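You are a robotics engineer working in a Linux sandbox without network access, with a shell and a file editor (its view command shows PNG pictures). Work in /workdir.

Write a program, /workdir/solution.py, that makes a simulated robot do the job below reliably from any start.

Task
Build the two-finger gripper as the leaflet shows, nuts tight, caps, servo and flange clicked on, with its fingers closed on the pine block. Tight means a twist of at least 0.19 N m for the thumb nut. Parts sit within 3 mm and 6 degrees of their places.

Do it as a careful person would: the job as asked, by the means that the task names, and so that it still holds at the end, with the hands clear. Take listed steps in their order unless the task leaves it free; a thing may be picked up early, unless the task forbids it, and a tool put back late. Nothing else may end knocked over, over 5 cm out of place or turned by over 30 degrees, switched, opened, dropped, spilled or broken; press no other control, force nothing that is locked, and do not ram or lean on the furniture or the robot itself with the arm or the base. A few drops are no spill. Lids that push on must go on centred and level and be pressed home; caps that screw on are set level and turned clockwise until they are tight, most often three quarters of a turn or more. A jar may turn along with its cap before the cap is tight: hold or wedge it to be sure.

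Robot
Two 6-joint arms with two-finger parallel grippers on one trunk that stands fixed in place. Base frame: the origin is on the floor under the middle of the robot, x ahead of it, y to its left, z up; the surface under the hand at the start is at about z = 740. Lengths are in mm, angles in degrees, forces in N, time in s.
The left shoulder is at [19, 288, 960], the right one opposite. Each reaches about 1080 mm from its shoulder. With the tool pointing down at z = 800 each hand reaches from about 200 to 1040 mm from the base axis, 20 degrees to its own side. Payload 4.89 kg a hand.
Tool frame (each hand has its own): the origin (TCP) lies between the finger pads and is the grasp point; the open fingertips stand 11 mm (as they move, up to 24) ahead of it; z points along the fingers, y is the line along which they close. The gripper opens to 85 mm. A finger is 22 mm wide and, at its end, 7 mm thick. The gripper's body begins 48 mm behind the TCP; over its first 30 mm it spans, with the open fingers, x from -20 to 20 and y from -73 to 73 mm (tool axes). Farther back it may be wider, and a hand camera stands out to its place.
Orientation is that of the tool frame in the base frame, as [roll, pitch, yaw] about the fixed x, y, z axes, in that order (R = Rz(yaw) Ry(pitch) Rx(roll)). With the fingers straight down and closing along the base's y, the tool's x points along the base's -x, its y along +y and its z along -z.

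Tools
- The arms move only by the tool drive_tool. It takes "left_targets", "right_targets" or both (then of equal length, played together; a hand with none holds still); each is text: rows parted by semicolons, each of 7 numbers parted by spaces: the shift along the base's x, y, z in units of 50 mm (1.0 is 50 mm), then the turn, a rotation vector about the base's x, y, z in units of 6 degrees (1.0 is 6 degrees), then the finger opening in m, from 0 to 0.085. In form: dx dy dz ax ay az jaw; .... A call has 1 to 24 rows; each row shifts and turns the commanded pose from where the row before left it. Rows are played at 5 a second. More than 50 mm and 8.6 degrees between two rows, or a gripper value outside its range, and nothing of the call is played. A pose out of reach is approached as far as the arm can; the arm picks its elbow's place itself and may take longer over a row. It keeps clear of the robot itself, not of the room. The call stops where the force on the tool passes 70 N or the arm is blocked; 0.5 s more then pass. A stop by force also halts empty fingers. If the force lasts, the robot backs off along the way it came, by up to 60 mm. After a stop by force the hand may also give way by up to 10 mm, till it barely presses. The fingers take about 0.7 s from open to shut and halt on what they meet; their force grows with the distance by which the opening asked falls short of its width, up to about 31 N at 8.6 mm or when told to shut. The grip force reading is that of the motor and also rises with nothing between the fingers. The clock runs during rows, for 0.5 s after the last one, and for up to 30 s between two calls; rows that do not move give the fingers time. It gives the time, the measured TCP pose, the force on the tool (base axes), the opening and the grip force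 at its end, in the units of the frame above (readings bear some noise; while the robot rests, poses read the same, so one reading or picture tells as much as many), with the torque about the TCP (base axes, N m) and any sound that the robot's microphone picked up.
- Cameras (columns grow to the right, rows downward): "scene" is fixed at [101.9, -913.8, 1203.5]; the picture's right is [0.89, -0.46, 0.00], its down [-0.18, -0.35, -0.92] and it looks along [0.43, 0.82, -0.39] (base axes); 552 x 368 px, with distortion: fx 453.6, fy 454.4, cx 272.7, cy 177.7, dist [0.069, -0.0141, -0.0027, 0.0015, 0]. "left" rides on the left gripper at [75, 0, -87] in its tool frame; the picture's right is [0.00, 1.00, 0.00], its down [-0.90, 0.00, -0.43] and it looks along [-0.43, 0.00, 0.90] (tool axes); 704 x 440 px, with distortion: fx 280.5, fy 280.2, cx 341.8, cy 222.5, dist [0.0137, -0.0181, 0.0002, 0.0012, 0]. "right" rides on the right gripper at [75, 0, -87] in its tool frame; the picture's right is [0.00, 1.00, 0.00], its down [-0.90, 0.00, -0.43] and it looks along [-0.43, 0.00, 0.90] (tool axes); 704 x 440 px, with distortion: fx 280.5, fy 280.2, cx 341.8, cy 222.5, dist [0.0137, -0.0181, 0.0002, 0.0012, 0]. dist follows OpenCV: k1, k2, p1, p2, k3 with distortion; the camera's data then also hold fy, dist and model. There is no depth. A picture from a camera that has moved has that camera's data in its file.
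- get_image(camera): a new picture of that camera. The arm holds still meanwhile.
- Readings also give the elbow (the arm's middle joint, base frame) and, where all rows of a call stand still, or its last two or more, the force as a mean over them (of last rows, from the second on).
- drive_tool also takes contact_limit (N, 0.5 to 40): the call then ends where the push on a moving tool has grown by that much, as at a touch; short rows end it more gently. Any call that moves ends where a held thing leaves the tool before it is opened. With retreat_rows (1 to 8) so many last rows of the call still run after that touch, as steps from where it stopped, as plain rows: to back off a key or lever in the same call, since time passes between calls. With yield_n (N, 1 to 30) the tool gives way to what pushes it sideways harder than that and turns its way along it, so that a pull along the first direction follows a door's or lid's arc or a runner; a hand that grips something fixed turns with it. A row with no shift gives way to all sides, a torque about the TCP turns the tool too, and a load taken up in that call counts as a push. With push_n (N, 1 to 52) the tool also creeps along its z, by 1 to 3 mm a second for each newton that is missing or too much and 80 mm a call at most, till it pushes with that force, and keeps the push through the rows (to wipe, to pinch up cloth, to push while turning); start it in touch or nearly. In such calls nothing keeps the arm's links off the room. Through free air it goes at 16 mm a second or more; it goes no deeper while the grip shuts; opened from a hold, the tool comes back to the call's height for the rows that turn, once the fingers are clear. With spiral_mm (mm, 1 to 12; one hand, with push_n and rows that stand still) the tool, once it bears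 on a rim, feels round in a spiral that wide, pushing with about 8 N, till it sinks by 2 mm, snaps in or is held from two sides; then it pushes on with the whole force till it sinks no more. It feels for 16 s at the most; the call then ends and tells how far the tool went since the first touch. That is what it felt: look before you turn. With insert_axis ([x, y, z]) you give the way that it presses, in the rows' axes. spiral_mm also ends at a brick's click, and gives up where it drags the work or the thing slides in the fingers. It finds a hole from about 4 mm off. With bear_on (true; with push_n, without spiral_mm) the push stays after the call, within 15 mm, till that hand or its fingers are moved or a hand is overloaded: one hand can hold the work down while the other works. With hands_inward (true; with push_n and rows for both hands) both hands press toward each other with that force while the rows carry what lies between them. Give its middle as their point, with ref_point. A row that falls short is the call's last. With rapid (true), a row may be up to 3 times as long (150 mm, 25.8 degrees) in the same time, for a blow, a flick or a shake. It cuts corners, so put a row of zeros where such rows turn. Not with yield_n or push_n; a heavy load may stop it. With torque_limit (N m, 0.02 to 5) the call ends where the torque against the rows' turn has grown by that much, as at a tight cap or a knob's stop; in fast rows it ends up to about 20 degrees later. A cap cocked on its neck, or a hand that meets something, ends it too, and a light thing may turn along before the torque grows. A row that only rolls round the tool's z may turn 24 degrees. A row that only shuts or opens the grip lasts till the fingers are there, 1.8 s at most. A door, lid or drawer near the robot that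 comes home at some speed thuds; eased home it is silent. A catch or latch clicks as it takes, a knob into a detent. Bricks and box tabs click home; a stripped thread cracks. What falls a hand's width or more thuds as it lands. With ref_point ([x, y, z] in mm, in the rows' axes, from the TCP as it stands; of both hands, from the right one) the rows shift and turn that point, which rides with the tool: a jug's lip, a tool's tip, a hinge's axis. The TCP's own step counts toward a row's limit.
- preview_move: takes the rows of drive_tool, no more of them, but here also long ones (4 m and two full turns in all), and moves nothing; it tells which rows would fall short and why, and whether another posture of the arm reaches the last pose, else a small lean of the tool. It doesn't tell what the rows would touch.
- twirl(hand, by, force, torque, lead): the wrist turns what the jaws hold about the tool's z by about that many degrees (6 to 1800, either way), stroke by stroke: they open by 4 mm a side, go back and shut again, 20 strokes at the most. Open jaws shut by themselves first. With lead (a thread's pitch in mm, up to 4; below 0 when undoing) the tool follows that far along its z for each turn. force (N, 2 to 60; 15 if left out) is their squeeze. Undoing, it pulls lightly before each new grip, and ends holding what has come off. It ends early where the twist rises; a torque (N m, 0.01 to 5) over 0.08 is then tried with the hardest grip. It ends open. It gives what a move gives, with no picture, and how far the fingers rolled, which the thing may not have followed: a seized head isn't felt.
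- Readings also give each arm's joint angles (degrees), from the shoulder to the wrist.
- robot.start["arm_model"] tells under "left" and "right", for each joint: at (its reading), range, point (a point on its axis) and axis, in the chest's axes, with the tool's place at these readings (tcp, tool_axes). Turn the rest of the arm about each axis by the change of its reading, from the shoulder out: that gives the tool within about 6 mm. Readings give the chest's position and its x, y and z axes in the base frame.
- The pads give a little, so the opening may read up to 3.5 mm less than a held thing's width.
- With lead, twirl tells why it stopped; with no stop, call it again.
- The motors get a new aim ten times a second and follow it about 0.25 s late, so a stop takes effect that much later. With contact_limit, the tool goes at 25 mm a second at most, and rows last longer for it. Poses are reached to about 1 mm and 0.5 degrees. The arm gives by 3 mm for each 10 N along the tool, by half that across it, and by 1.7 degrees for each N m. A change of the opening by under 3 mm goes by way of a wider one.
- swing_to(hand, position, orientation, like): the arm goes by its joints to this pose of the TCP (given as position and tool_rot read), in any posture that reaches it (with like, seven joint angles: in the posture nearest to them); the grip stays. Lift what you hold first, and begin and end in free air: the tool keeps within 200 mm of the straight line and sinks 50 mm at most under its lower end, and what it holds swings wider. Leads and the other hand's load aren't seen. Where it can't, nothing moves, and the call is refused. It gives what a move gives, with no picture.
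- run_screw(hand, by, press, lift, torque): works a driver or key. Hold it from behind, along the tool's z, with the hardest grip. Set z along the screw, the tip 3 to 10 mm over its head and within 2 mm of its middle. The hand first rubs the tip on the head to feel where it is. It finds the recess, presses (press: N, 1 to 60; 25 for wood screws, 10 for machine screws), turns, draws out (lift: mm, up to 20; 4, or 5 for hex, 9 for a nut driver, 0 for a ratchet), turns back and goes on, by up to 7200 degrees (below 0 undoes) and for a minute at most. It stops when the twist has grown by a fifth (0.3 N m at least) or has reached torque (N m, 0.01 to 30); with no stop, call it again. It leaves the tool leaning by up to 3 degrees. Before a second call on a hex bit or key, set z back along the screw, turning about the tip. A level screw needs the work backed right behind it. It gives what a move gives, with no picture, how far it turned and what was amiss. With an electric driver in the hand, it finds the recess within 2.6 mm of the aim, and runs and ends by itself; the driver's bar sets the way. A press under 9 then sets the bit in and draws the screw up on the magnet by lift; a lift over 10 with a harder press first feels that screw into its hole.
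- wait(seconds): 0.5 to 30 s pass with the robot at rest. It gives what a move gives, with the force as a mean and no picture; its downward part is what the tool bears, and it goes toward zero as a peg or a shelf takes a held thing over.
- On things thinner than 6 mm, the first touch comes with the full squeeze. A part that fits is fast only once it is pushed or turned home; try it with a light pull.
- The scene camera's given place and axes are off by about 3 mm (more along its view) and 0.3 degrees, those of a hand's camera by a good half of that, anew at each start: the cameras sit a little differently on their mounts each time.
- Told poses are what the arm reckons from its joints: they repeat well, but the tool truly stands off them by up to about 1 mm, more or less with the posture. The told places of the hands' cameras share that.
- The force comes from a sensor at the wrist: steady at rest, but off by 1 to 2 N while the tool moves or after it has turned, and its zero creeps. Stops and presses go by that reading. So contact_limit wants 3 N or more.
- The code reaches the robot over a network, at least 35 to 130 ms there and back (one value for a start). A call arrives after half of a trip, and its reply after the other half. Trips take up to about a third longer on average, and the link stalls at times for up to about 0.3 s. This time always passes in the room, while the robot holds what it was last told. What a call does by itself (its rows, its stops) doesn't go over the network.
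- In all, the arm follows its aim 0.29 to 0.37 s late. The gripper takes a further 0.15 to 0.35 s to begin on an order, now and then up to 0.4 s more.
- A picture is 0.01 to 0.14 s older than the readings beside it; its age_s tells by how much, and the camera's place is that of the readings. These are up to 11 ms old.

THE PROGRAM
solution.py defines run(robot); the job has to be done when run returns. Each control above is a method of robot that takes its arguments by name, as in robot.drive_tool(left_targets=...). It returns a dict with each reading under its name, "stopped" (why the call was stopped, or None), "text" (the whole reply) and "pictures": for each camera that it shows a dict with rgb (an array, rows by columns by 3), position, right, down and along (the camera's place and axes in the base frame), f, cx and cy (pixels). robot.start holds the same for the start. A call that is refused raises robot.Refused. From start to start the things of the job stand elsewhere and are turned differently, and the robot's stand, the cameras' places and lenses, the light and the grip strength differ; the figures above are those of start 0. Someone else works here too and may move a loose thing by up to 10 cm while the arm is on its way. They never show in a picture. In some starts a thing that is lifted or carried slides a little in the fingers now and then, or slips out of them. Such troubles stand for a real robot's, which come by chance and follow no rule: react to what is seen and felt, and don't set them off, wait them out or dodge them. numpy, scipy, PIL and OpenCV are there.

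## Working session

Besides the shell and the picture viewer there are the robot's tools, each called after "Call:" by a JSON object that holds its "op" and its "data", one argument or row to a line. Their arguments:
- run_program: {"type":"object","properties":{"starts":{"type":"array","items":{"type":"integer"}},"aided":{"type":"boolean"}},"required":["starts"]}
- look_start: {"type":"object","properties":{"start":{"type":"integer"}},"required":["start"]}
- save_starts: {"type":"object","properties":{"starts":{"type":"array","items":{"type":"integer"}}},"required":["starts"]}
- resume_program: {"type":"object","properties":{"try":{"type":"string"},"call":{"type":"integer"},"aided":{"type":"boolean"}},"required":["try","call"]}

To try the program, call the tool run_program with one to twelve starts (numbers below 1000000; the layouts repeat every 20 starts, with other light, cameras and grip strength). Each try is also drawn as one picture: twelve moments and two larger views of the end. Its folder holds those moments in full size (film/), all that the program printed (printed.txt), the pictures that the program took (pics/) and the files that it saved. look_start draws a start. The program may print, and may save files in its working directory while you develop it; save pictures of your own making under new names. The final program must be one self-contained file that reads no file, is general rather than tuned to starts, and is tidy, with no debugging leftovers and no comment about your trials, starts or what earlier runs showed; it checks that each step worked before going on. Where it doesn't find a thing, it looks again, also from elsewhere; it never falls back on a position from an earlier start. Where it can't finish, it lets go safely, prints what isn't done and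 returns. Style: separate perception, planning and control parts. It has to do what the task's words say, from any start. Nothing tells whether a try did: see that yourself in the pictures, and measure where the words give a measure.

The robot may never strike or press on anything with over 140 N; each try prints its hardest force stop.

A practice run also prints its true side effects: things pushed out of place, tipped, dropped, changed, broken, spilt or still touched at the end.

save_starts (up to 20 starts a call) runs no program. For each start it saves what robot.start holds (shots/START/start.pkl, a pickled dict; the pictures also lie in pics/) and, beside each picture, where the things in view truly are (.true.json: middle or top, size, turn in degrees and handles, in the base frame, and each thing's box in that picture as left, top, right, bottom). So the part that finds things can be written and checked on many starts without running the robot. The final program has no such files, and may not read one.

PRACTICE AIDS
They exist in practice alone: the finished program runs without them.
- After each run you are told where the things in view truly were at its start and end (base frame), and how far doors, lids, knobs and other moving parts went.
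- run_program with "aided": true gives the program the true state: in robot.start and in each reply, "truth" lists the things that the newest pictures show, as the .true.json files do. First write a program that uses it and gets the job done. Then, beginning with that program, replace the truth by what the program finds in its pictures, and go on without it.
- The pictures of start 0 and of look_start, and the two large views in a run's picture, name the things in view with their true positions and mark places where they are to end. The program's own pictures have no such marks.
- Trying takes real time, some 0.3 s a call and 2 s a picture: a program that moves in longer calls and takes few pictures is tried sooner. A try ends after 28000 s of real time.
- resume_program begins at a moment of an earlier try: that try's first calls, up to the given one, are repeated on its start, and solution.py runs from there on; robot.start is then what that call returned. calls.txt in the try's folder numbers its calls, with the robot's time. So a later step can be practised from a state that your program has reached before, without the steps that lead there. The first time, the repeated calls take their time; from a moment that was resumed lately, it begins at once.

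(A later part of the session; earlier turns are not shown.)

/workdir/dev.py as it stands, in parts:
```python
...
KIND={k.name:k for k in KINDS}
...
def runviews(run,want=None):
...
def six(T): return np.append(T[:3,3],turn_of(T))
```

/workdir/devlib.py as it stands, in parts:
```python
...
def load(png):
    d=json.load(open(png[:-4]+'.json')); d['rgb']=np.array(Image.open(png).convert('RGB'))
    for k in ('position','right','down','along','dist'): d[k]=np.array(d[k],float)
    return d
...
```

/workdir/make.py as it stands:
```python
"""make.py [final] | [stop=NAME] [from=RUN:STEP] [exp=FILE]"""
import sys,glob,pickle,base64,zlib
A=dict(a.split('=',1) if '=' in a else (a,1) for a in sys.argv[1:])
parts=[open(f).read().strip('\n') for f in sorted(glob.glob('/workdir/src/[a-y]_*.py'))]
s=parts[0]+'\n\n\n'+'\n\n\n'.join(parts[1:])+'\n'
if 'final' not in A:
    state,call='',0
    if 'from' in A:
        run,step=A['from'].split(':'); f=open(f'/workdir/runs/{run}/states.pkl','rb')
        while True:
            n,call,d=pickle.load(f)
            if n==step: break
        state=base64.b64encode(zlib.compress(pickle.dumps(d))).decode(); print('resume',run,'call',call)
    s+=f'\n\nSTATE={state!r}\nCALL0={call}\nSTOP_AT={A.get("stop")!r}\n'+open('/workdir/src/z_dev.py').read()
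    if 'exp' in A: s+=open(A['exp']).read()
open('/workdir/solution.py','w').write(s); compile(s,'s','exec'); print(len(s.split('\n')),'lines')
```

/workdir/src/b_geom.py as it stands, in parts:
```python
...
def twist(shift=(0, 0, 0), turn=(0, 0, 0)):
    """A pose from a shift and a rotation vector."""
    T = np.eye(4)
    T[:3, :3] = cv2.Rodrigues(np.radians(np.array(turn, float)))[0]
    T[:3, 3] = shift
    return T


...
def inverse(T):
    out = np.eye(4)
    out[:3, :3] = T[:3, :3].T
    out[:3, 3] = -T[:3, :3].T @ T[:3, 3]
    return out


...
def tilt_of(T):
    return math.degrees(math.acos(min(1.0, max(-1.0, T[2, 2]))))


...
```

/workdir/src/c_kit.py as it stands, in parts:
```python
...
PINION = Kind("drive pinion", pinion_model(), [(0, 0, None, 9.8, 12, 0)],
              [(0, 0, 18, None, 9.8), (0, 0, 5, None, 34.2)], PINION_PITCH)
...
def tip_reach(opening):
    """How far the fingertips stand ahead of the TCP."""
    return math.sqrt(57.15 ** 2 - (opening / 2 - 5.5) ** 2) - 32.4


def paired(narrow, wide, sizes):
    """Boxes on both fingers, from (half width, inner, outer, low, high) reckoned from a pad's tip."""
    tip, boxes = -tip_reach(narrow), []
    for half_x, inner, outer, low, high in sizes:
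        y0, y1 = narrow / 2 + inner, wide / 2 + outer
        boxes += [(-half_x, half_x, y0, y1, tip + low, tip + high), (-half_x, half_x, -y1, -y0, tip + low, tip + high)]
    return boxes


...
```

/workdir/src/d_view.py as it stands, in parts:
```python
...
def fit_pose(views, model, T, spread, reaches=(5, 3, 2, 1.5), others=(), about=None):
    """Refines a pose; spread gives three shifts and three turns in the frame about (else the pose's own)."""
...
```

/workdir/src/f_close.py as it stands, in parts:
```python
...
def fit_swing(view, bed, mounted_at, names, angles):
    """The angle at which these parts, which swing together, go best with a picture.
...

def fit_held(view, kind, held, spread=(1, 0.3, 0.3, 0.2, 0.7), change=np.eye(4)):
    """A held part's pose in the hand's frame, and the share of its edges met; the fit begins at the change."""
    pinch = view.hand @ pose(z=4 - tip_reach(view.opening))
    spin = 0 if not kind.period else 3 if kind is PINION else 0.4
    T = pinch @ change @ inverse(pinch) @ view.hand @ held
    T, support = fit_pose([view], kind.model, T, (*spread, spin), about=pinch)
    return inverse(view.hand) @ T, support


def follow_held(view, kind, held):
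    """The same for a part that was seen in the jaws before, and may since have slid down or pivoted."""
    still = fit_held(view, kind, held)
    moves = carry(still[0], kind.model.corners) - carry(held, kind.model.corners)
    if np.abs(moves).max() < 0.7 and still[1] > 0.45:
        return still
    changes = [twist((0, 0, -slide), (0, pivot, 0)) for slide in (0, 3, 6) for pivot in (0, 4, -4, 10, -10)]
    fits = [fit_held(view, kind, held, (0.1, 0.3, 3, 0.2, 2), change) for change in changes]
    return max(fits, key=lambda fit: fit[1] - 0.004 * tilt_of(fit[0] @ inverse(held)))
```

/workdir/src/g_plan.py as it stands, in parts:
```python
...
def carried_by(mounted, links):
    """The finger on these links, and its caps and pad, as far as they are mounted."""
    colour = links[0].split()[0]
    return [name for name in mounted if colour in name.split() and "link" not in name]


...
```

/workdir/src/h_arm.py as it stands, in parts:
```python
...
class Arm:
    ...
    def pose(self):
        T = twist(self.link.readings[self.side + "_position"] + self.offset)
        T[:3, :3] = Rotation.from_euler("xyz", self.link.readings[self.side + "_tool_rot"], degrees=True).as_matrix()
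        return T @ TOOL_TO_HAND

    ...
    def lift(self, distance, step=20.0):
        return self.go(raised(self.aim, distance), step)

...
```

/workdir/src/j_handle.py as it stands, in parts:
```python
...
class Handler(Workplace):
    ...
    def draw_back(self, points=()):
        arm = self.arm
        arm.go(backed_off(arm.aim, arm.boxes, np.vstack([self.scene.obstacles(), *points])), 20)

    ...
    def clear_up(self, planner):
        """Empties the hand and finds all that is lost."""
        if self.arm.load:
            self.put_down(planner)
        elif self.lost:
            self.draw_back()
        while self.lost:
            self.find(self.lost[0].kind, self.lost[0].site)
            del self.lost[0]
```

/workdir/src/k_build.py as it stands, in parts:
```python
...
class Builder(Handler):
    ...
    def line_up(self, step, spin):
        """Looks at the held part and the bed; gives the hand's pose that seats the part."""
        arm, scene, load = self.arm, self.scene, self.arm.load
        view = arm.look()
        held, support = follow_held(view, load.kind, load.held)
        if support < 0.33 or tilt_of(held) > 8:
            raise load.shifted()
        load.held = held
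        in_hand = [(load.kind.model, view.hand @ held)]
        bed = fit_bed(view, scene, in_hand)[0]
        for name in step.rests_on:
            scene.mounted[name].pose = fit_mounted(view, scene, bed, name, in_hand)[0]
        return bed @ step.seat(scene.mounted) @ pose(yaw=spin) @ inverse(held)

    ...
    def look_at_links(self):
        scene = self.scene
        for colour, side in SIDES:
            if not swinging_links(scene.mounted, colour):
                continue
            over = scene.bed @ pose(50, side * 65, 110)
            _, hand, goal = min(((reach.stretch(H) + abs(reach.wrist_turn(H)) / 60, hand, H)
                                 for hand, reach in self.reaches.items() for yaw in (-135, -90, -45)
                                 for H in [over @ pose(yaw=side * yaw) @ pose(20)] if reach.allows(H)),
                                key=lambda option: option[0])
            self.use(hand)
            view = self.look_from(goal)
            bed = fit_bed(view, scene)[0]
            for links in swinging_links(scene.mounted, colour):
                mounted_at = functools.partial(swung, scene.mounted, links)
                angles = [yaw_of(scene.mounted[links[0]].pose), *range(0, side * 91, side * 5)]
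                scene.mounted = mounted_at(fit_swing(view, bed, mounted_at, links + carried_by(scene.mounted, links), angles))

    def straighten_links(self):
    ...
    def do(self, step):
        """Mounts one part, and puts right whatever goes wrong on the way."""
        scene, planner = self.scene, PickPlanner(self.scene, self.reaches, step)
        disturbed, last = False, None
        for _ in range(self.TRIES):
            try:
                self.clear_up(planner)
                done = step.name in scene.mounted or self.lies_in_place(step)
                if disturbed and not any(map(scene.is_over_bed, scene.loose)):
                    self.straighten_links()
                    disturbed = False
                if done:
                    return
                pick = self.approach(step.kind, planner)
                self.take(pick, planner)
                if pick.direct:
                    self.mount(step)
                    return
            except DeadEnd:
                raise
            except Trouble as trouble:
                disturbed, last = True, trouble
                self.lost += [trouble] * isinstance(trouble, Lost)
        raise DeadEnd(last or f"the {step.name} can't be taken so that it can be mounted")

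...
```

```bash
cd /workdir; python - <<'E'
p='/workdir/src/j_handle.py'; s=open(p).read()
s=s.replace('''        elif self.lost:
            self.draw_back()
        while self.lost:
''','''        elif self.lost:
            self.draw_back()
        while self.lost:
            self.arm.lift(max(0.0, self.scene.level + 130 - self.arm.aim[2, 3]), 40)
''')
open(p,'w').write(s)
p='/workdir/src/f_close.py'; s=open(p).read()
s=s.replace("for slide in (0, 3, 6) for pivot in (0, 4, -4, 10, -10)]","for slide in (0, 3, 7, 12) for pivot in (0, 4, -4, 10, -10)]")
open(p,'w').write(s)
p='/workdir/src/k_build.py'; s=open(p).read()
s=s.replace('''                scene.mounted = mounted_at(fit_swing(view, bed, mounted_at, links + carried_by(scene.mounted, links), angles))
''','''                names = links + carried_by(scene.mounted, links)
                scene.mounted = mounted_at(fit_swing(view, bed, mounted_at, names, angles))
''')
s=s.replace('''                self.lost += [trouble] * isinstance(trouble, Lost)
''','''                if isinstance(trouble, Lost):
                    self.lost.append(trouble)
''')
open(p,'w').write(s)
E
cat > t21.py <<'E'
# offline: follow_held on line-up views, fit_swing on post-release views
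from dev import *
for run in sys.argv[1:]:
    V=[v for v in runviews(run,lambda p:p['caller'][0]=='line_up') if v]
    for v in V:
        k=KIND[v.load['kind']]; h=v.load['held']; t=time.time(); r=follow_held(v,k,h); s=fit_held(v,k,h)
        f=lambda r: six(pose(z=tip_reach(v.opening)-4)@r[0]@inverse(h)@pose(z=4-tip_reach(v.opening)))[[0,2,4]].round(1)
        if not np.allclose(r[0],s[0]): print(run[-6:],v.meta['step'],'still',f(s),f'{s[1]:.2f}','->',f(r),f'{r[1]:.2f}',f'{time.time()-t:.1f}s')
E
export OMP_NUM_THREADS=1; python t21.py 017_start{0,1,3,7} > tmp/o1.txt & python t21.py 017_start{4,5,6,8}; wait; cat tmp/o1.txt
```

```text
start4 blue gear link still [ 0.1 -0.2 -0.5] 0.70 -> [ 0.1 -0.7  0.1] 0.70 0.2s
start4 red finger still [-0.3 -0.2 -0.8] 0.81 -> [ 0.1 -0.7 -0.7] 0.82 0.1s
start4 blue finger still [ 0.1 -0.4  0.5] 0.72 -> [ 0.5 -2.   0.4] 0.75 0.2s
start4 pine block still [ 0.6 -0.2  0.2] 0.61 -> [ 0.3 -0.1  0.3] 0.57 0.1s
start5 blue gear link still [-0.2 -0.6 -3.2] 0.76 -> [ 0.  -0.8 -4. ] 0.79 0.2s
start5 blue plain link still [-0.2 -0.2 -0.5] 0.51 -> [ 0.1 -0.6 -1.5] 0.54 0.1s
start5 blue finger still [-0.1 -0.5 -2.2] 0.84 -> [ 0.4 -1.6 -1.9] 0.87 0.1s
start6 red finger still [ 0.  -0.1 -0.4] 0.87 -> [ 0.  -0.3 -0.3] 0.87 0.1s
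start6 blue finger still [ 0.  -0.1 -0.4] 0.85 -> [ 0.7 -1.2  0.6] 0.87 0.1s
start8 red finger still [-0.  -0.2 -0.6] 0.88 -> [ 0.1 -0.5 -0.5] 0.88 0.2s
start8 blue finger still [ 0.  -0.2 -0.4] 0.85 -> [ 0.7 -1.2  0.6] 0.87 0.2s
start0 blue plain link still [ 0.4 -0.1 -0.5] 0.67 -> [ 0.  -0.2 -0.6] 0.68 0.1s
start0 blue finger still [-0.1 -0.1 -0.6] 0.86 -> [-0.2 -0.  -0.8] 0.87 0.1s
start0 blue finger still [0.1 0.6 4. ] 0.56 -> [0.  0.7 7. ] 0.88 0.1s
start0 blue finger still [-0.4  0.6  4.1] 0.61 -> [-0.  -0.4  7.2] 0.89 0.1s
start0 red pad still [-1.1 -0.2 -0. ] 0.57 -> [ 0.  -3.7 -1. ] 0.78 0.1s
start0 red pad still [-1.6 -0.4  0.5] 0.51 -> [ 0.1 -1.1  8.3] 0.75 0.1s
start1 red gear link still [0.3 0.1 0.3] 0.09 -> [0.  2.2 0.7] 0.12 0.2s
start1 red gear link still [0.2 0.  0.1] 0.08 -> [-0.   1.4  0.4] 0.10 0.2s
start1 red gear link still [0.5 0.  0. ] 0.09 -> [-0.   0.7  4.1] 0.12 0.2s
start1 blue finger still [-0.1 -0.2 -0.5] 0.82 -> [-0.  -0.4 -0.7] 0.82 0.1s
start1 front red cap still [-1.8 -0.1  0.1] 0.69 -> [-0.1 -2.8  0.9] 0.67 0.1s
start3 red gear link still [ 0.2 -0.5 -0.3] 0.68 -> [ 0.2 -1.4  0.6] 0.70 0.2s
start3 blue gear link still [-0.1 -0.5 -2.3] 0.79 -> [-0.  -0.5 -2.8] 0.79 0.2s
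start3 red finger still [-0.2 -0.3 -1.3] 0.83 -> [ 0.5 -4.1  1.6] 0.84 0.2s
start7 blue gear link still [-0.1 -0.5 -2.6] 0.75 -> [ 0.1 -0.8 -3.1] 0.76 0.2s
start7 rear thumb nut still [-1.7 -0.2  0.1] 0.61 -> [ 0.  -2.7 -0.2] 0.72 0.1s
start7 red finger still [ 0.1 -0.3 -0.6] 0.77 -> [ 0.1 -0.6 -1. ] 0.77 0.2s
start7 blue finger still [-0.2 -0.1 -0.5] 0.86 -> [-0.  -0.4 -0.4] 0.85 0.1s
```

```bash
cd /workdir; python - <<'E'
p='/workdir/src/f_close.py'; s=open(p).read()
s=s[:s.index('def fit_held')]+'''def fit_held(view, kind, held, spread=(1, 0.3, 0.3, 0.2, 0.7), change=np.eye(4)):
    """A held part's pose in the hand's frame, and the share of its edges met; the fit begins at the change."""
    pinch = view.hand @ pinch_point(view.opening)
    spin = 0 if not kind.period else 3 if kind is PINION else 0.4
    T = pinch @ change @ inverse(pinch) @ view.hand @ held
    T, support = fit_pose([view], kind.model, T, (*spread, spin), about=pinch)
    return inverse(view.hand) @ T, support


def follow_held(view, kind, held):
    """The same for a part that was seen in the jaws before, and may since have slid down or pivoted."""
    def merit(fit):
        change = inverse(pinch_point(view.opening)) @ fit[0] @ inverse(held) @ pinch_point(view.opening)
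        return fit[1] - 0.06 * max(0, abs(change[0, 3]) - 0.4) - 0.012 * abs(change[2, 3]) - 0.003 * tilt_of(change)

    changes = [twist((0, 0, -slide), (0, pivot, 0)) for slide in (0, 3, 7, 12) for pivot in (0, 4, -4, 10, -10)]
    fits = [fit_held(view, kind, held, (0.1, 0.3, 3, 0.2, 2), change) for change in changes]
    return max([fit_held(view, kind, held), *fits], key=merit)
'''
open(p,'w').write(s)
p='/workdir/src/c_kit.py'; s=open(p).read()
s=s.replace('''def paired(narrow''','''def pinch_point(opening):
    return pose(z=4 - tip_reach(opening))


def paired(narrow''')
open(p,'w').write(s)
p='/workdir/src/k_build.py'; s=open(p).read()
s=s.replace("tilt_of(held) > 8","tilt_of(held) > 9")
open(p,'w').write(s)
E
sed -i 's/if not np.allclose(r\[0\],s\[0\])/if abs(f(r)-f(s)).max()>0.45/' t21.py
export OMP_NUM_THREADS=1; python t21.py 017_start{0,1,3,7} > tmp/o1.txt & python t21.py 017_start{4,5,6,8}; wait; cat tmp/o1.txt; python make.py exp=exp3.py
```

```text
start4 blue finger still [ 0.1 -0.4  0.5] 0.72 -> [ 0.1 -1.2  0.7] 0.74 0.2s
start4 rear red cap still [0.2 0.  0.1] 0.64 -> [-0.  -0.2  3.6] 0.67 0.1s
start4 front red cap still [-0.3 -0.   0.1] 0.67 -> [ 0.  -0.6  3.8] 0.73 0.1s
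start4 rear blue cap still [-0.3 -0.   0. ] 0.63 -> [ 0.  -0.5  3.7] 0.69 0.1s
start4 front blue cap still [-0.2 -0.   0. ] 0.66 -> [ 0.  -0.5  4. ] 0.68 0.1s
start4 blue pad still [ 0.2 -0.2 -0. ] 0.69 -> [ 0.1 -0.4 -1.3] 0.71 0.1s
start5 blue gear link still [-0.2 -0.6 -3.2] 0.76 -> [ 0.  -0.5 -4.6] 0.79 0.2s
start5 blue plain link still [-0.2 -0.2 -0.5] 0.51 -> [ 0.1 -0.6 -1.5] 0.54 0.1s
start5 red finger still [ 0.1 -0.6 -0.1] 0.70 -> [ 0.  -2.4 -2.4] 0.75 0.2s
start5 blue finger still [-0.1 -0.5 -2.2] 0.84 -> [-0.4 -0.3 -3.2] 0.86 0.1s
start5 rear red cap still [ 0.2 -0.   0.1] 0.69 -> [0.  0.1 0.7] 0.70 0.1s
start5 front red cap still [0.3 0.  0.1] 0.69 -> [-0.   0.4  0.8] 0.70 0.1s
start5 rear blue cap still [-0.2 -0.   0.1] 0.70 -> [ 0.  -0.5  3.8] 0.74 0.1s
start5 front blue cap still [-0.  -0.   0.1] 0.74 -> [-0.  -0.4  3.6] 0.76 0.1s
start5 red pad still [ 0.2 -0.3  0.3] 0.68 -> [ 0.1 -0.7 -1.6] 0.71 0.1s
start5 red pad still [ 0.1 -0.2  0.2] 0.71 -> [ 0.1 -0.7 -1.8] 0.74 0.1s
start5 blue pad still [ 0.1 -0.1 -0.1] 0.74 -> [ 0.1 -0.2 -0.9] 0.75 0.1s
start6 front thumb nut still [ 0.   0.  -0.3] 0.77 -> [ 0.   0.2 -1.1] 0.81 0.1s
start6 servo still [0.  0.  0.5] 0.56 -> [-0.  -0.4  4. ] 0.63 0.2s
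start6 rear red cap still [-0.2 -0.   0.1] 0.76 -> [ 0.1 -0.5  3.1] 0.80 0.1s
start6 rear blue cap still [-0.1 -0.   0.1] 0.74 -> [ 0.1 -0.4  2.9] 0.77 0.1s
start6 front blue cap still [-0.1 -0.   0.1] 0.76 -> [-0.  -0.4  3.5] 0.81 0.1s
start8 red plain link still [ 0.  -0.1  0.3] 0.71 -> [ 0.  -0.4  0.9] 0.72 0.1s
start8 front thumb nut still [ 0.   0.  -0.3] 0.78 -> [-0.   0.2 -0.9] 0.80 0.1s
start8 servo still [-0.2  0.   0.9] 0.61 -> [-0.2 -0.3  2.6] 0.64 0.2s
start8 blue finger still [ 0.  -0.2 -0.4] 0.85 -> [-0.2 -0.  -0.9] 0.86 0.1s
start8 rear red cap still [-0.1 -0.   0.1] 0.74 -> [-0.  -0.6  3.5] 0.78 0.1s
start8 front red cap still [ 0.1 -0.   0.1] 0.77 -> [0.  0.1 0.6] 0.77 0.1s
start8 rear blue cap still [-0.2 -0.   0.1] 0.73 -> [ 0.  -0.4  3.2] 0.78 0.1s
start8 front blue cap still [-0.2 -0.   0.1] 0.71 -> [ 0.  -0.3  3.3] 0.77 0.1s
start8 blue pad still [-0.1 -0.1 -0.1] 0.67 -> [ 0.1 -0.4 -1.1] 0.69 0.1s
start0 front thumb nut still [ 0.1  0.  -0.2] 0.73 -> [-0.   0.2 -0.8] 0.75 0.1s
start0 blue finger still [0.1 0.6 4. ] 0.56 -> [0.  0.3 7.5] 0.88 0.1s
start0 blue finger still [-0.4  0.6  4.1] 0.61 -> [-0.  -0.4  7.2] 0.89 0.1s
start0 rear red cap still [-0.1 -0.   0.1] 0.74 -> [-0.  -0.1  0.6] 0.75 0.1s
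start0 front red cap still [-0.2 -0.   0.1] 0.76 -> [-0.  -0.3  1.1] 0.79 0.1s
start0 rear blue cap still [-0.  -0.   0.1] 0.78 -> [ 0.  -0.2  0.9] 0.80 0.1s
start0 front blue cap still [-0.2 -0.   0.1] 0.75 -> [ 0.  -0.5  3.4] 0.79 0.1s
start0 red pad still [-0.2 -0.1 -0.1] 0.74 -> [ 0.1 -0.5 -1.4] 0.76 0.1s
start0 red pad still [-1.1 -0.2 -0. ] 0.57 -> [ 0.  -3.7 -1. ] 0.78 0.1s
start0 red pad still [-1.6 -0.4  0.5] 0.51 -> [ 0.1 -1.1  8.3] 0.75 0.1s
start0 red pad still [ 0.  -0.  -0.1] 0.73 -> [ 0.1 -0.2 -1. ] 0.75 0.1s
start0 blue pad still [ 0.1 -0.2  0. ] 0.71 -> [ 0.1 -0.3 -1.1] 0.73 0.1s
start1 red gear link still [0.3 0.1 0.3] 0.09 -> [-0.  -0.1  4.2] 0.12 0.2s
start1 red gear link still [0.5 0.  0. ] 0.09 -> [-0.   0.7  4.1] 0.12 0.2s
start1 rear red cap still [-0.2  0.   0.2] 0.69 -> [-0.  -0.3  3.5] 0.75 0.1s
start1 front red cap still [-1.8 -0.1  0.1] 0.69 -> [-0.  -2.9  3.6] 0.68 0.1s
start1 front red cap still [-0.1 -0.   0.1] 0.67 -> [ 0.  -0.4  3.4] 0.72 0.1s
start1 front red cap still [ 0.  -0.   0.1] 0.67 -> [ 0.  -0.2  3.3] 0.71 0.1s
start1 front red cap still [-0.3 -0.   0.1] 0.69 -> [ 0.  -0.6  3.4] 0.75 0.1s
start1 rear blue cap still [-0.1 -0.   0.1] 0.77 -> [ 0.  -0.2  1.1] 0.79 0.1s
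start1 front blue cap still [-0.3 -0.   0.1] 0.73 -> [-0.  -0.4  3.6] 0.76 0.1s
start1 red pad still [ 0.  -0.1 -0.1] 0.72 -> [ 0.  -0.2 -0.7] 0.74 0.1s
start1 blue pad still [ 0.1 -0.2 -1. ] 0.77 -> [ 0.1 -0.3 -1.6] 0.78 0.1s
start3 red gear link still [ 0.2 -0.5 -0.3] 0.68 -> [ 0.2 -1.4  0.6] 0.70 0.2s
start3 blue gear link still [-0.1 -0.5 -2.3] 0.79 -> [ 0.  -0.3 -3.3] 0.79 0.2s
start3 servo still [-0.1 -0.   0.4] 0.59 -> [-0.1 -0.6  2.4] 0.61 0.2s
start3 rear red cap still [-0.1 -0.   0.1] 0.76 -> [ 0.  -0.3  3.1] 0.79 0.1s
start3 front red cap still [-0.1  0.   0.2] 0.74 -> [-0.  -0.2  1.1] 0.77 0.1s
start3 rear blue cap still [-0.3 -0.   0.1] 0.67 -> [ 0.  -0.6  3.7] 0.72 0.1s
start3 front blue cap still [-0.4 -0.   0.1] 0.68 -> [-0.  -0.7  3.7] 0.75 0.1s
start3 red pad still [ 0.1 -0.1 -0.1] 0.75 -> [ 0.1 -0.3 -1.2] 0.77 0.1s
start3 blue pad still [ 0.  -0.  -0.2] 0.74 -> [ 0.1 -0.2 -1.1] 0.75 0.1s
start7 blue gear link still [-0.1 -0.5 -2.6] 0.75 -> [ 0.  -0.4 -3.4] 0.76 0.2s
start7 rear thumb nut still [-1.7 -0.2  0.1] 0.61 -> [ 0.  -2.7 -0.2] 0.72 0.1s
start7 flange still [ 0.1 -0.1  0.2] 0.59 -> [ 0.2 -0.7  0.6] 0.61 0.2s
start7 rear red cap still [-0.2 -0.   0.1] 0.68 -> [ 0.  -0.4  3.7] 0.76 0.1s
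start7 front red cap still [-0.3 -0.   0.1] 0.70 -> [ 0.  -0.5  3.6] 0.78 0.1s
start7 rear blue cap still [-0.2 -0.   0.1] 0.72 -> [ 0.  -0.3  3.4] 0.77 0.1s
start7 front blue cap still [-0.1 -0.   0.1] 0.74 -> [-0.  -0.4  3.7] 0.78 0.1s
start7 red pad still [-0.2 -0.1 -0.1] 0.76 -> [ 0.  -0.5 -0.7] 0.77 0.1s
start7 blue pad still [ 0.2 -0.2 -0. ] 0.72 -> [ 0.1 -0.3 -1.4] 0.73 0.1s
2525 lines
```

Call:
{"op": "run_program", "data": {
  "starts": [4,5,6,8]
}}

```text
start 4: the program ran to its end; ended at 3206 s after 1091 calls; force stops 1, the hardest at 70 N; side effects: none; picture: runs/019_start4/film.png
truly, at the start (base frame, mm): blue gear link middle [666.0, 301.0, 754.0], turned 8.0 degrees; plain link middle [580.0, 242.0, 754.0], turned 92.0 degrees; blue finger middle [494.0, 173.0, 756.0], turned -102.0 degrees; finger pad middle [413.0, 395.0, 752.0], turned -30.0 degrees; red gear link middle [661.0, -362.0, 754.0], turned -167.0 degrees; plain link middle [457.0, -537.0, 754.0], turned -161.0 degrees; red finger middle [527.0, -455.0, 756.0], turned -87.0 degrees; finger pad middle [474.0, -343.0, 752.0], turned -13.0 degrees; drive pinion middle [415.0, -105.0, 752.0], turned 158.0 degrees; gear cover middle [420.0, 193.0, 747.0], turned -89.0 degrees; pine block middle [729.0, -537.0, 786.0], turned 39.0 degrees; pivot cap middle [451.0, 47.0, 748.0], turned 22.0 degrees; pivot cap middle [598.0, 375.0, 748.0], turned 71.0 degrees; thumb nut middle [502.0, 296.0, 749.0], turned -5.0 degrees; pivot cap middle [479.0, -11.0, 748.0], turned 174.0 degrees; pivot cap middle [475.0, -432.0, 748.0], turned -18.0 degrees
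truly, at the end (base frame, mm): blue gear link middle [631.0, -73.0, 770.0], turned -48.0 degrees; plain link middle [625.0, -117.0, 770.0], turned -48.0 degrees; blue finger middle [561.0, -114.0, 789.0], turned -98.0 degrees; finger pad middle [413.0, 395.0, 752.0], turned -30.0 degrees; red gear link middle [558.0, -73.0, 770.0], turned -134.0 degrees; plain link middle [564.0, -116.0, 770.0], turned -134.0 degrees; red finger middle [539.0, -153.0, 782.0], turned -90.0 degrees; finger pad middle [474.0, -343.0, 752.0], turned -13.0 degrees; gear cover middle [595.0, -47.0, 774.0], turned -90.0 degrees; pine block middle [729.0, -537.0, 786.0], turned 39.0 degrees; pivot cap middle [451.0, 47.0, 748.0], turned 22.0 degrees; pivot cap middle [598.0, 375.0, 748.0], turned 71.0 degrees; thumb nut middle [595.0, -118.0, 783.0], turned -62.0 degrees; pivot cap middle [479.0, -11.0, 748.0], turned 174.0 degrees; pivot cap middle [475.0, -432.0, 748.0], turned -18.0 degrees; thumb nut middle [595.0, 22.0, 783.0], turned 78.0 degrees
Stopped: the blue finger couldn't be taken. Not done: mounting the blue finger, mounting the rear red cap, mounting the front red cap, mounting the rear blue cap, mounting the front blue cap, mounting the red pad, mounting the blue pad, mounting the pine block, closing the fingers.
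calls 1091 step blue finger real 4275

start 5: the program ran to its end; ended at 2819 s after 1160 calls; force stops 0; side effects: none; picture: runs/019_start5/film.png
truly, at the start (base frame, mm): blue gear link middle [602.0, 268.0, 754.0], turned 118.0 degrees; plain link middle [662.0, -93.0, 754.0], turned -68.0 degrees; blue finger middle [433.0, 262.0, 756.0], turned -75.0 degrees; finger pad middle [394.0, 136.0, 752.0], turned 0.0 degrees; red gear link middle [619.0, -269.0, 754.0], turned -131.0 degrees; plain link middle [351.0, -253.0, 754.0], turned -90.0 degrees; red finger middle [577.0, -485.0, 756.0], turned 55.0 degrees; finger pad middle [392.0, -539.0, 752.0], turned 37.0 degrees; drive pinion middle [514.0, 277.0, 752.0], turned -75.0 degrees; gear cover middle [429.0, 433.0, 747.0], turned -20.0 degrees; pine block middle [436.0, -402.0, 786.0], turned 85.0 degrees; pivot cap middle [366.0, 298.0, 748.0], turned 41.0 degrees; pivot cap middle [353.0, 259.0, 748.0], turned -175.0 degrees; thumb nut middle [377.0, -56.0, 749.0], turned -78.0 degrees; pivot cap middle [407.0, -120.0, 748.0], turned 53.0 degrees; pivot cap middle [451.0, -282.0, 748.0], turned -66.0 degrees
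truly, at the end (base frame, mm): blue gear link middle [578.0, 24.0, 770.0], turned -61.0 degrees; plain link middle [570.0, -21.0, 770.0], turned -61.0 degrees; blue finger middle [589.0, -63.0, 782.0], turned -90.0 degrees; finger pad middle [582.0, -107.0, 788.0], turned -90.0 degrees; red gear link middle [512.0, 24.0, 770.0], turned -120.0 degrees; plain link middle [519.0, -21.0, 770.0], turned -121.0 degrees; red finger middle [499.0, -61.0, 782.0], turned -90.0 degrees; finger pad middle [507.0, -106.0, 788.0], turned -90.0 degrees; gear cover middle [544.0, 52.0, 774.0], turned -90.0 degrees; pine block middle [544.0, -125.0, 796.0], turned 90.0 degrees; pivot cap middle [505.0, -45.0, 784.0], turned 19.0 degrees; pivot cap middle [595.0, -8.0, 784.0], turned 170.0 degrees; thumb nut middle [545.0, -18.0, 783.0], turned 44.0 degrees; pivot cap middle [493.0, -7.0, 784.0], turned -43.0 degrees; pivot cap middle [583.0, -45.0, 784.0], turned -107.0 degrees; thumb nut middle [545.0, 122.0, 783.0], turned 60.0 degrees
calls 1160 step end real 3886

start 6: the program ran to its end; ended at 1987 s after 807 calls; force stops 0; side effects: none; picture: runs/019_start6/film.png
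truly, at the start (base frame, mm): blue gear link middle [738.0, 333.0, 754.0], turned 31.0 degrees; plain link middle [727.0, 26.0, 754.0], turned 117.0 degrees; blue finger middle [537.0, 233.0, 756.0], turned -120.0 degrees; finger pad middle [400.0, -81.0, 752.0], turned 27.0 degrees; red gear link middle [699.0, -302.0, 754.0], turned -87.0 degrees; plain link middle [409.0, -183.0, 754.0], turned 90.0 degrees; red finger middle [692.0, -494.0, 756.0], turned -119.0 degrees; finger pad middle [452.0, 53.0, 752.0], turned 105.0 degrees; drive pinion middle [384.0, -277.0, 752.0], turned -137.0 degrees; gear cover middle [534.0, 418.0, 747.0], turned 142.0 degrees; pine block middle [516.0, -504.0, 786.0], turned -19.0 degrees; pivot cap middle [646.0, 182.0, 748.0], turned -54.0 degrees; pivot cap middle [390.0, 125.0, 748.0], turned 157.0 degrees; thumb nut middle [486.0, -141.0, 749.0], turned 162.0 degrees; pivot cap middle [368.0, -167.0, 748.0], turned -118.0 degrees; pivot cap middle [462.0, -378.0, 748.0], turned -33.0 degrees
truly, at the end (base frame, mm): blue gear link middle [629.0, -25.0, 770.0], turned -58.0 degrees; plain link middle [569.0, -70.0, 770.0], turned -120.0 degrees; blue finger middle [641.0, -111.0, 782.0], turned -91.0 degrees; finger pad middle [558.0, -155.0, 788.0], turned 90.0 degrees; red gear link middle [562.0, -26.0, 770.0], turned -121.0 degrees; plain link middle [621.0, -70.0, 770.0], turned -59.0 degrees; red finger middle [550.0, -111.0, 782.0], turned -89.0 degrees; finger pad middle [633.0, -155.0, 788.0], turned -90.0 degrees; gear cover middle [595.0, 3.0, 774.0], turned -90.0 degrees; pine block middle [595.0, -175.0, 796.0], turned 90.0 degrees; pivot cap middle [636.0, -94.0, 784.0], turned -107.0 degrees; pivot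 cap middle [648.0, -57.0, 784.0], turned 148.0 degrees; thumb nut middle [595.0, -68.0, 783.0], turned 149.0 degrees; pivot cap middle [556.0, -94.0, 784.0], turned -62.0 degrees; pivot cap middle [543.0, -57.0, 784.0], turned 4.0 degrees; thumb nut middle [595.0, 72.0, 783.0], turned -115.0 degrees
calls 807 step end real 2760

start 8: the program ran to its end; ended at 1386 s after 597 calls; force stops 0; side effects: none; picture: runs/019_start8/film.png
truly, at the start (base frame, mm): blue gear link middle [699.0, 241.0, 754.0], turned -142.0 degrees; plain link middle [440.0, 11.0, 754.0], turned -167.0 degrees; blue finger middle [407.0, 324.0, 756.0], turned -61.0 degrees; finger pad middle [494.0, 438.0, 752.0], turned 122.0 degrees; red gear link middle [420.0, -273.0, 754.0], turned -98.0 degrees; plain link middle [568.0, -381.0, 754.0], turned -82.0 degrees; red finger middle [446.0, -426.0, 756.0], turned -76.0 degrees; finger pad middle [513.0, -325.0, 752.0], turned 160.0 degrees; drive pinion middle [728.0, -111.0, 752.0], turned -110.0 degrees; gear cover middle [667.0, 387.0, 747.0], turned 134.0 degrees; pine block middle [620.0, -567.0, 786.0], turned 8.0 degrees; pivot cap middle [421.0, 146.0, 748.0], turned -74.0 degrees; pivot cap middle [530.0, 177.0, 748.0], turned 126.0 degrees; thumb nut middle [493.0, 294.0, 749.0], turned -44.0 degrees; pivot cap middle [647.0, -337.0, 748.0], turned -62.0 degrees; pivot cap middle [600.0, -300.0, 748.0], turned -73.0 degrees
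truly, at the end (base frame, mm): blue gear link middle [631.0, -23.0, 770.0], turned -47.0 degrees; plain link middle [565.0, -67.0, 770.0], turned -132.0 degrees; blue finger middle [407.0, 324.0, 756.0], turned -61.0 degrees; finger pad middle [494.0, 438.0, 752.0], turned 122.0 degrees; red gear link middle [558.0, -24.0, 770.0], turned -132.0 degrees; plain link middle [626.0, -67.0, 770.0], turned -47.0 degrees; red finger middle [446.0, -426.0, 756.0], turned -76.0 degrees; finger pad middle [513.0, -325.0, 752.0], turned 160.0 degrees; drive pinion middle [607.0, 27.0, 768.0], turned -64.0 degrees; gear cover middle [595.0, 2.0, 774.0], turned -90.0 degrees; pine block middle [620.0, -567.0, 786.0], turned 8.0 degrees; pivot cap middle [421.0, 146.0, 748.0], turned -74.0 degrees; pivot cap middle [530.0, 177.0, 748.0], turned 126.0 degrees; thumb nut middle [571.0, 235.0, 752.0], turned 128.0 degrees; pivot cap middle [647.0, -337.0, 748.0], turned -62.0 degrees; pivot cap middle [600.0, -300.0, 748.0], turned -73.0 degrees
Stopped: the thumb nut has slipped. Not done: mounting the rear thumb nut, mounting the front thumb nut, mounting the flange, mounting the servo, mounting the red finger, mounting the blue finger, mounting the rear red cap, mounting the front red cap, mounting the rear blue cap, mounting the front blue cap, mounting the red pad, mounting the blue pad, mounting the pine block, closing the fingers.
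calls 597 step rear thumb nut real 1774
```

```bash
cd /workdir; ls; wc -l src/*.py; cat tr.sh; cat make.py
```

```text
dev.py
devlib.py
exp1.py
exp2.py
exp3.py
fitdev.py
make.py
mot.txt
pics
runs
shapes_dev.py
shots
solution.py
src
start0
t1.py
t10.py
t11.py
t12.py
t13.py
t14.py
t15.py
t16.py
t17.py
t18.py
t19.py
t2.py
t20.py
t21.py
t3.py
t4.py
t5.py
t6.py
t7.py
t8.py
t9.py
tiles.py
tmp
tr.sh
    14 src/a_head.py
   254 src/b_geom.py
   181 src/c_kit.py
   204 src/d_view.py
   276 src/e_find.py
    72 src/f_close.py
   167 src/f_lost.py
   123 src/g_plan.py
   155 src/g_ways.py
   200 src/g_xgrasp.py
   203 src/h_arm.py
   128 src/i_work.py
   128 src/j_handle.py
   262 src/k_build.py
   109 src/z_dev.py
  2476 total
#!/bin/bash
# tr.sh RUN [FROM [TO]] : compact trace
f=runs/$1/trace.txt
if [ -n "$3" ]; then sed -n "/STEP $2/,/STEP $3/p" $f; elif [ -n "$2" ]; then sed -n "/STEP $2/,\$p" $f; else cat $f; fi | sed -e 's/ w\[0\. 0\. 0\.\]//; s/stopped in row \([0-9]*\) ([a-z]* hand): the force on the tool changed by as much as was asked; */r\1 /; s/stops so far: [0-9]*, the hardest at [0-9]* N *|*//; s/ M \[[^]]*\]//; s/contact_limit/cl/; s/  */ /g' | cut -c1-${W:-200}
"""make.py [final] | [stop=NAME] [from=RUN:STEP] [exp=FILE]"""
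import sys,glob,pickle,base64,zlib
A=dict(a.split('=',1) if '=' in a else (a,1) for a in sys.argv[1:])
parts=[open(f).read().strip('\n') for f in sorted(glob.glob('/workdir/src/[a-y]_*.py'))]
s=parts[0]+'\n\n\n'+'\n\n\n'.join(parts[1:])+'\n'
if 'final' not in A:
    state,call='',0
    if 'from' in A:
        run,step=A['from'].split(':'); f=open(f'/workdir/runs/{run}/states.pkl','rb')
        while True:
            n,call,d=pickle.load(f)
            if n==step: break
        state=base64.b64encode(zlib.compress(pickle.dumps(d))).decode(); print('resume',run,'call',call)
    s+=f'\n\nSTATE={state!r}\nCALL0={call}\nSTOP_AT={A.get("stop")!r}\n'+open('/workdir/src/z_dev.py').read()
    if 'exp' in A: s+=open(A['exp']).read()
open('/workdir/solution.py','w').write(s); compile(s,'s','exec'); print(len(s.split('\n')),'lines')
```

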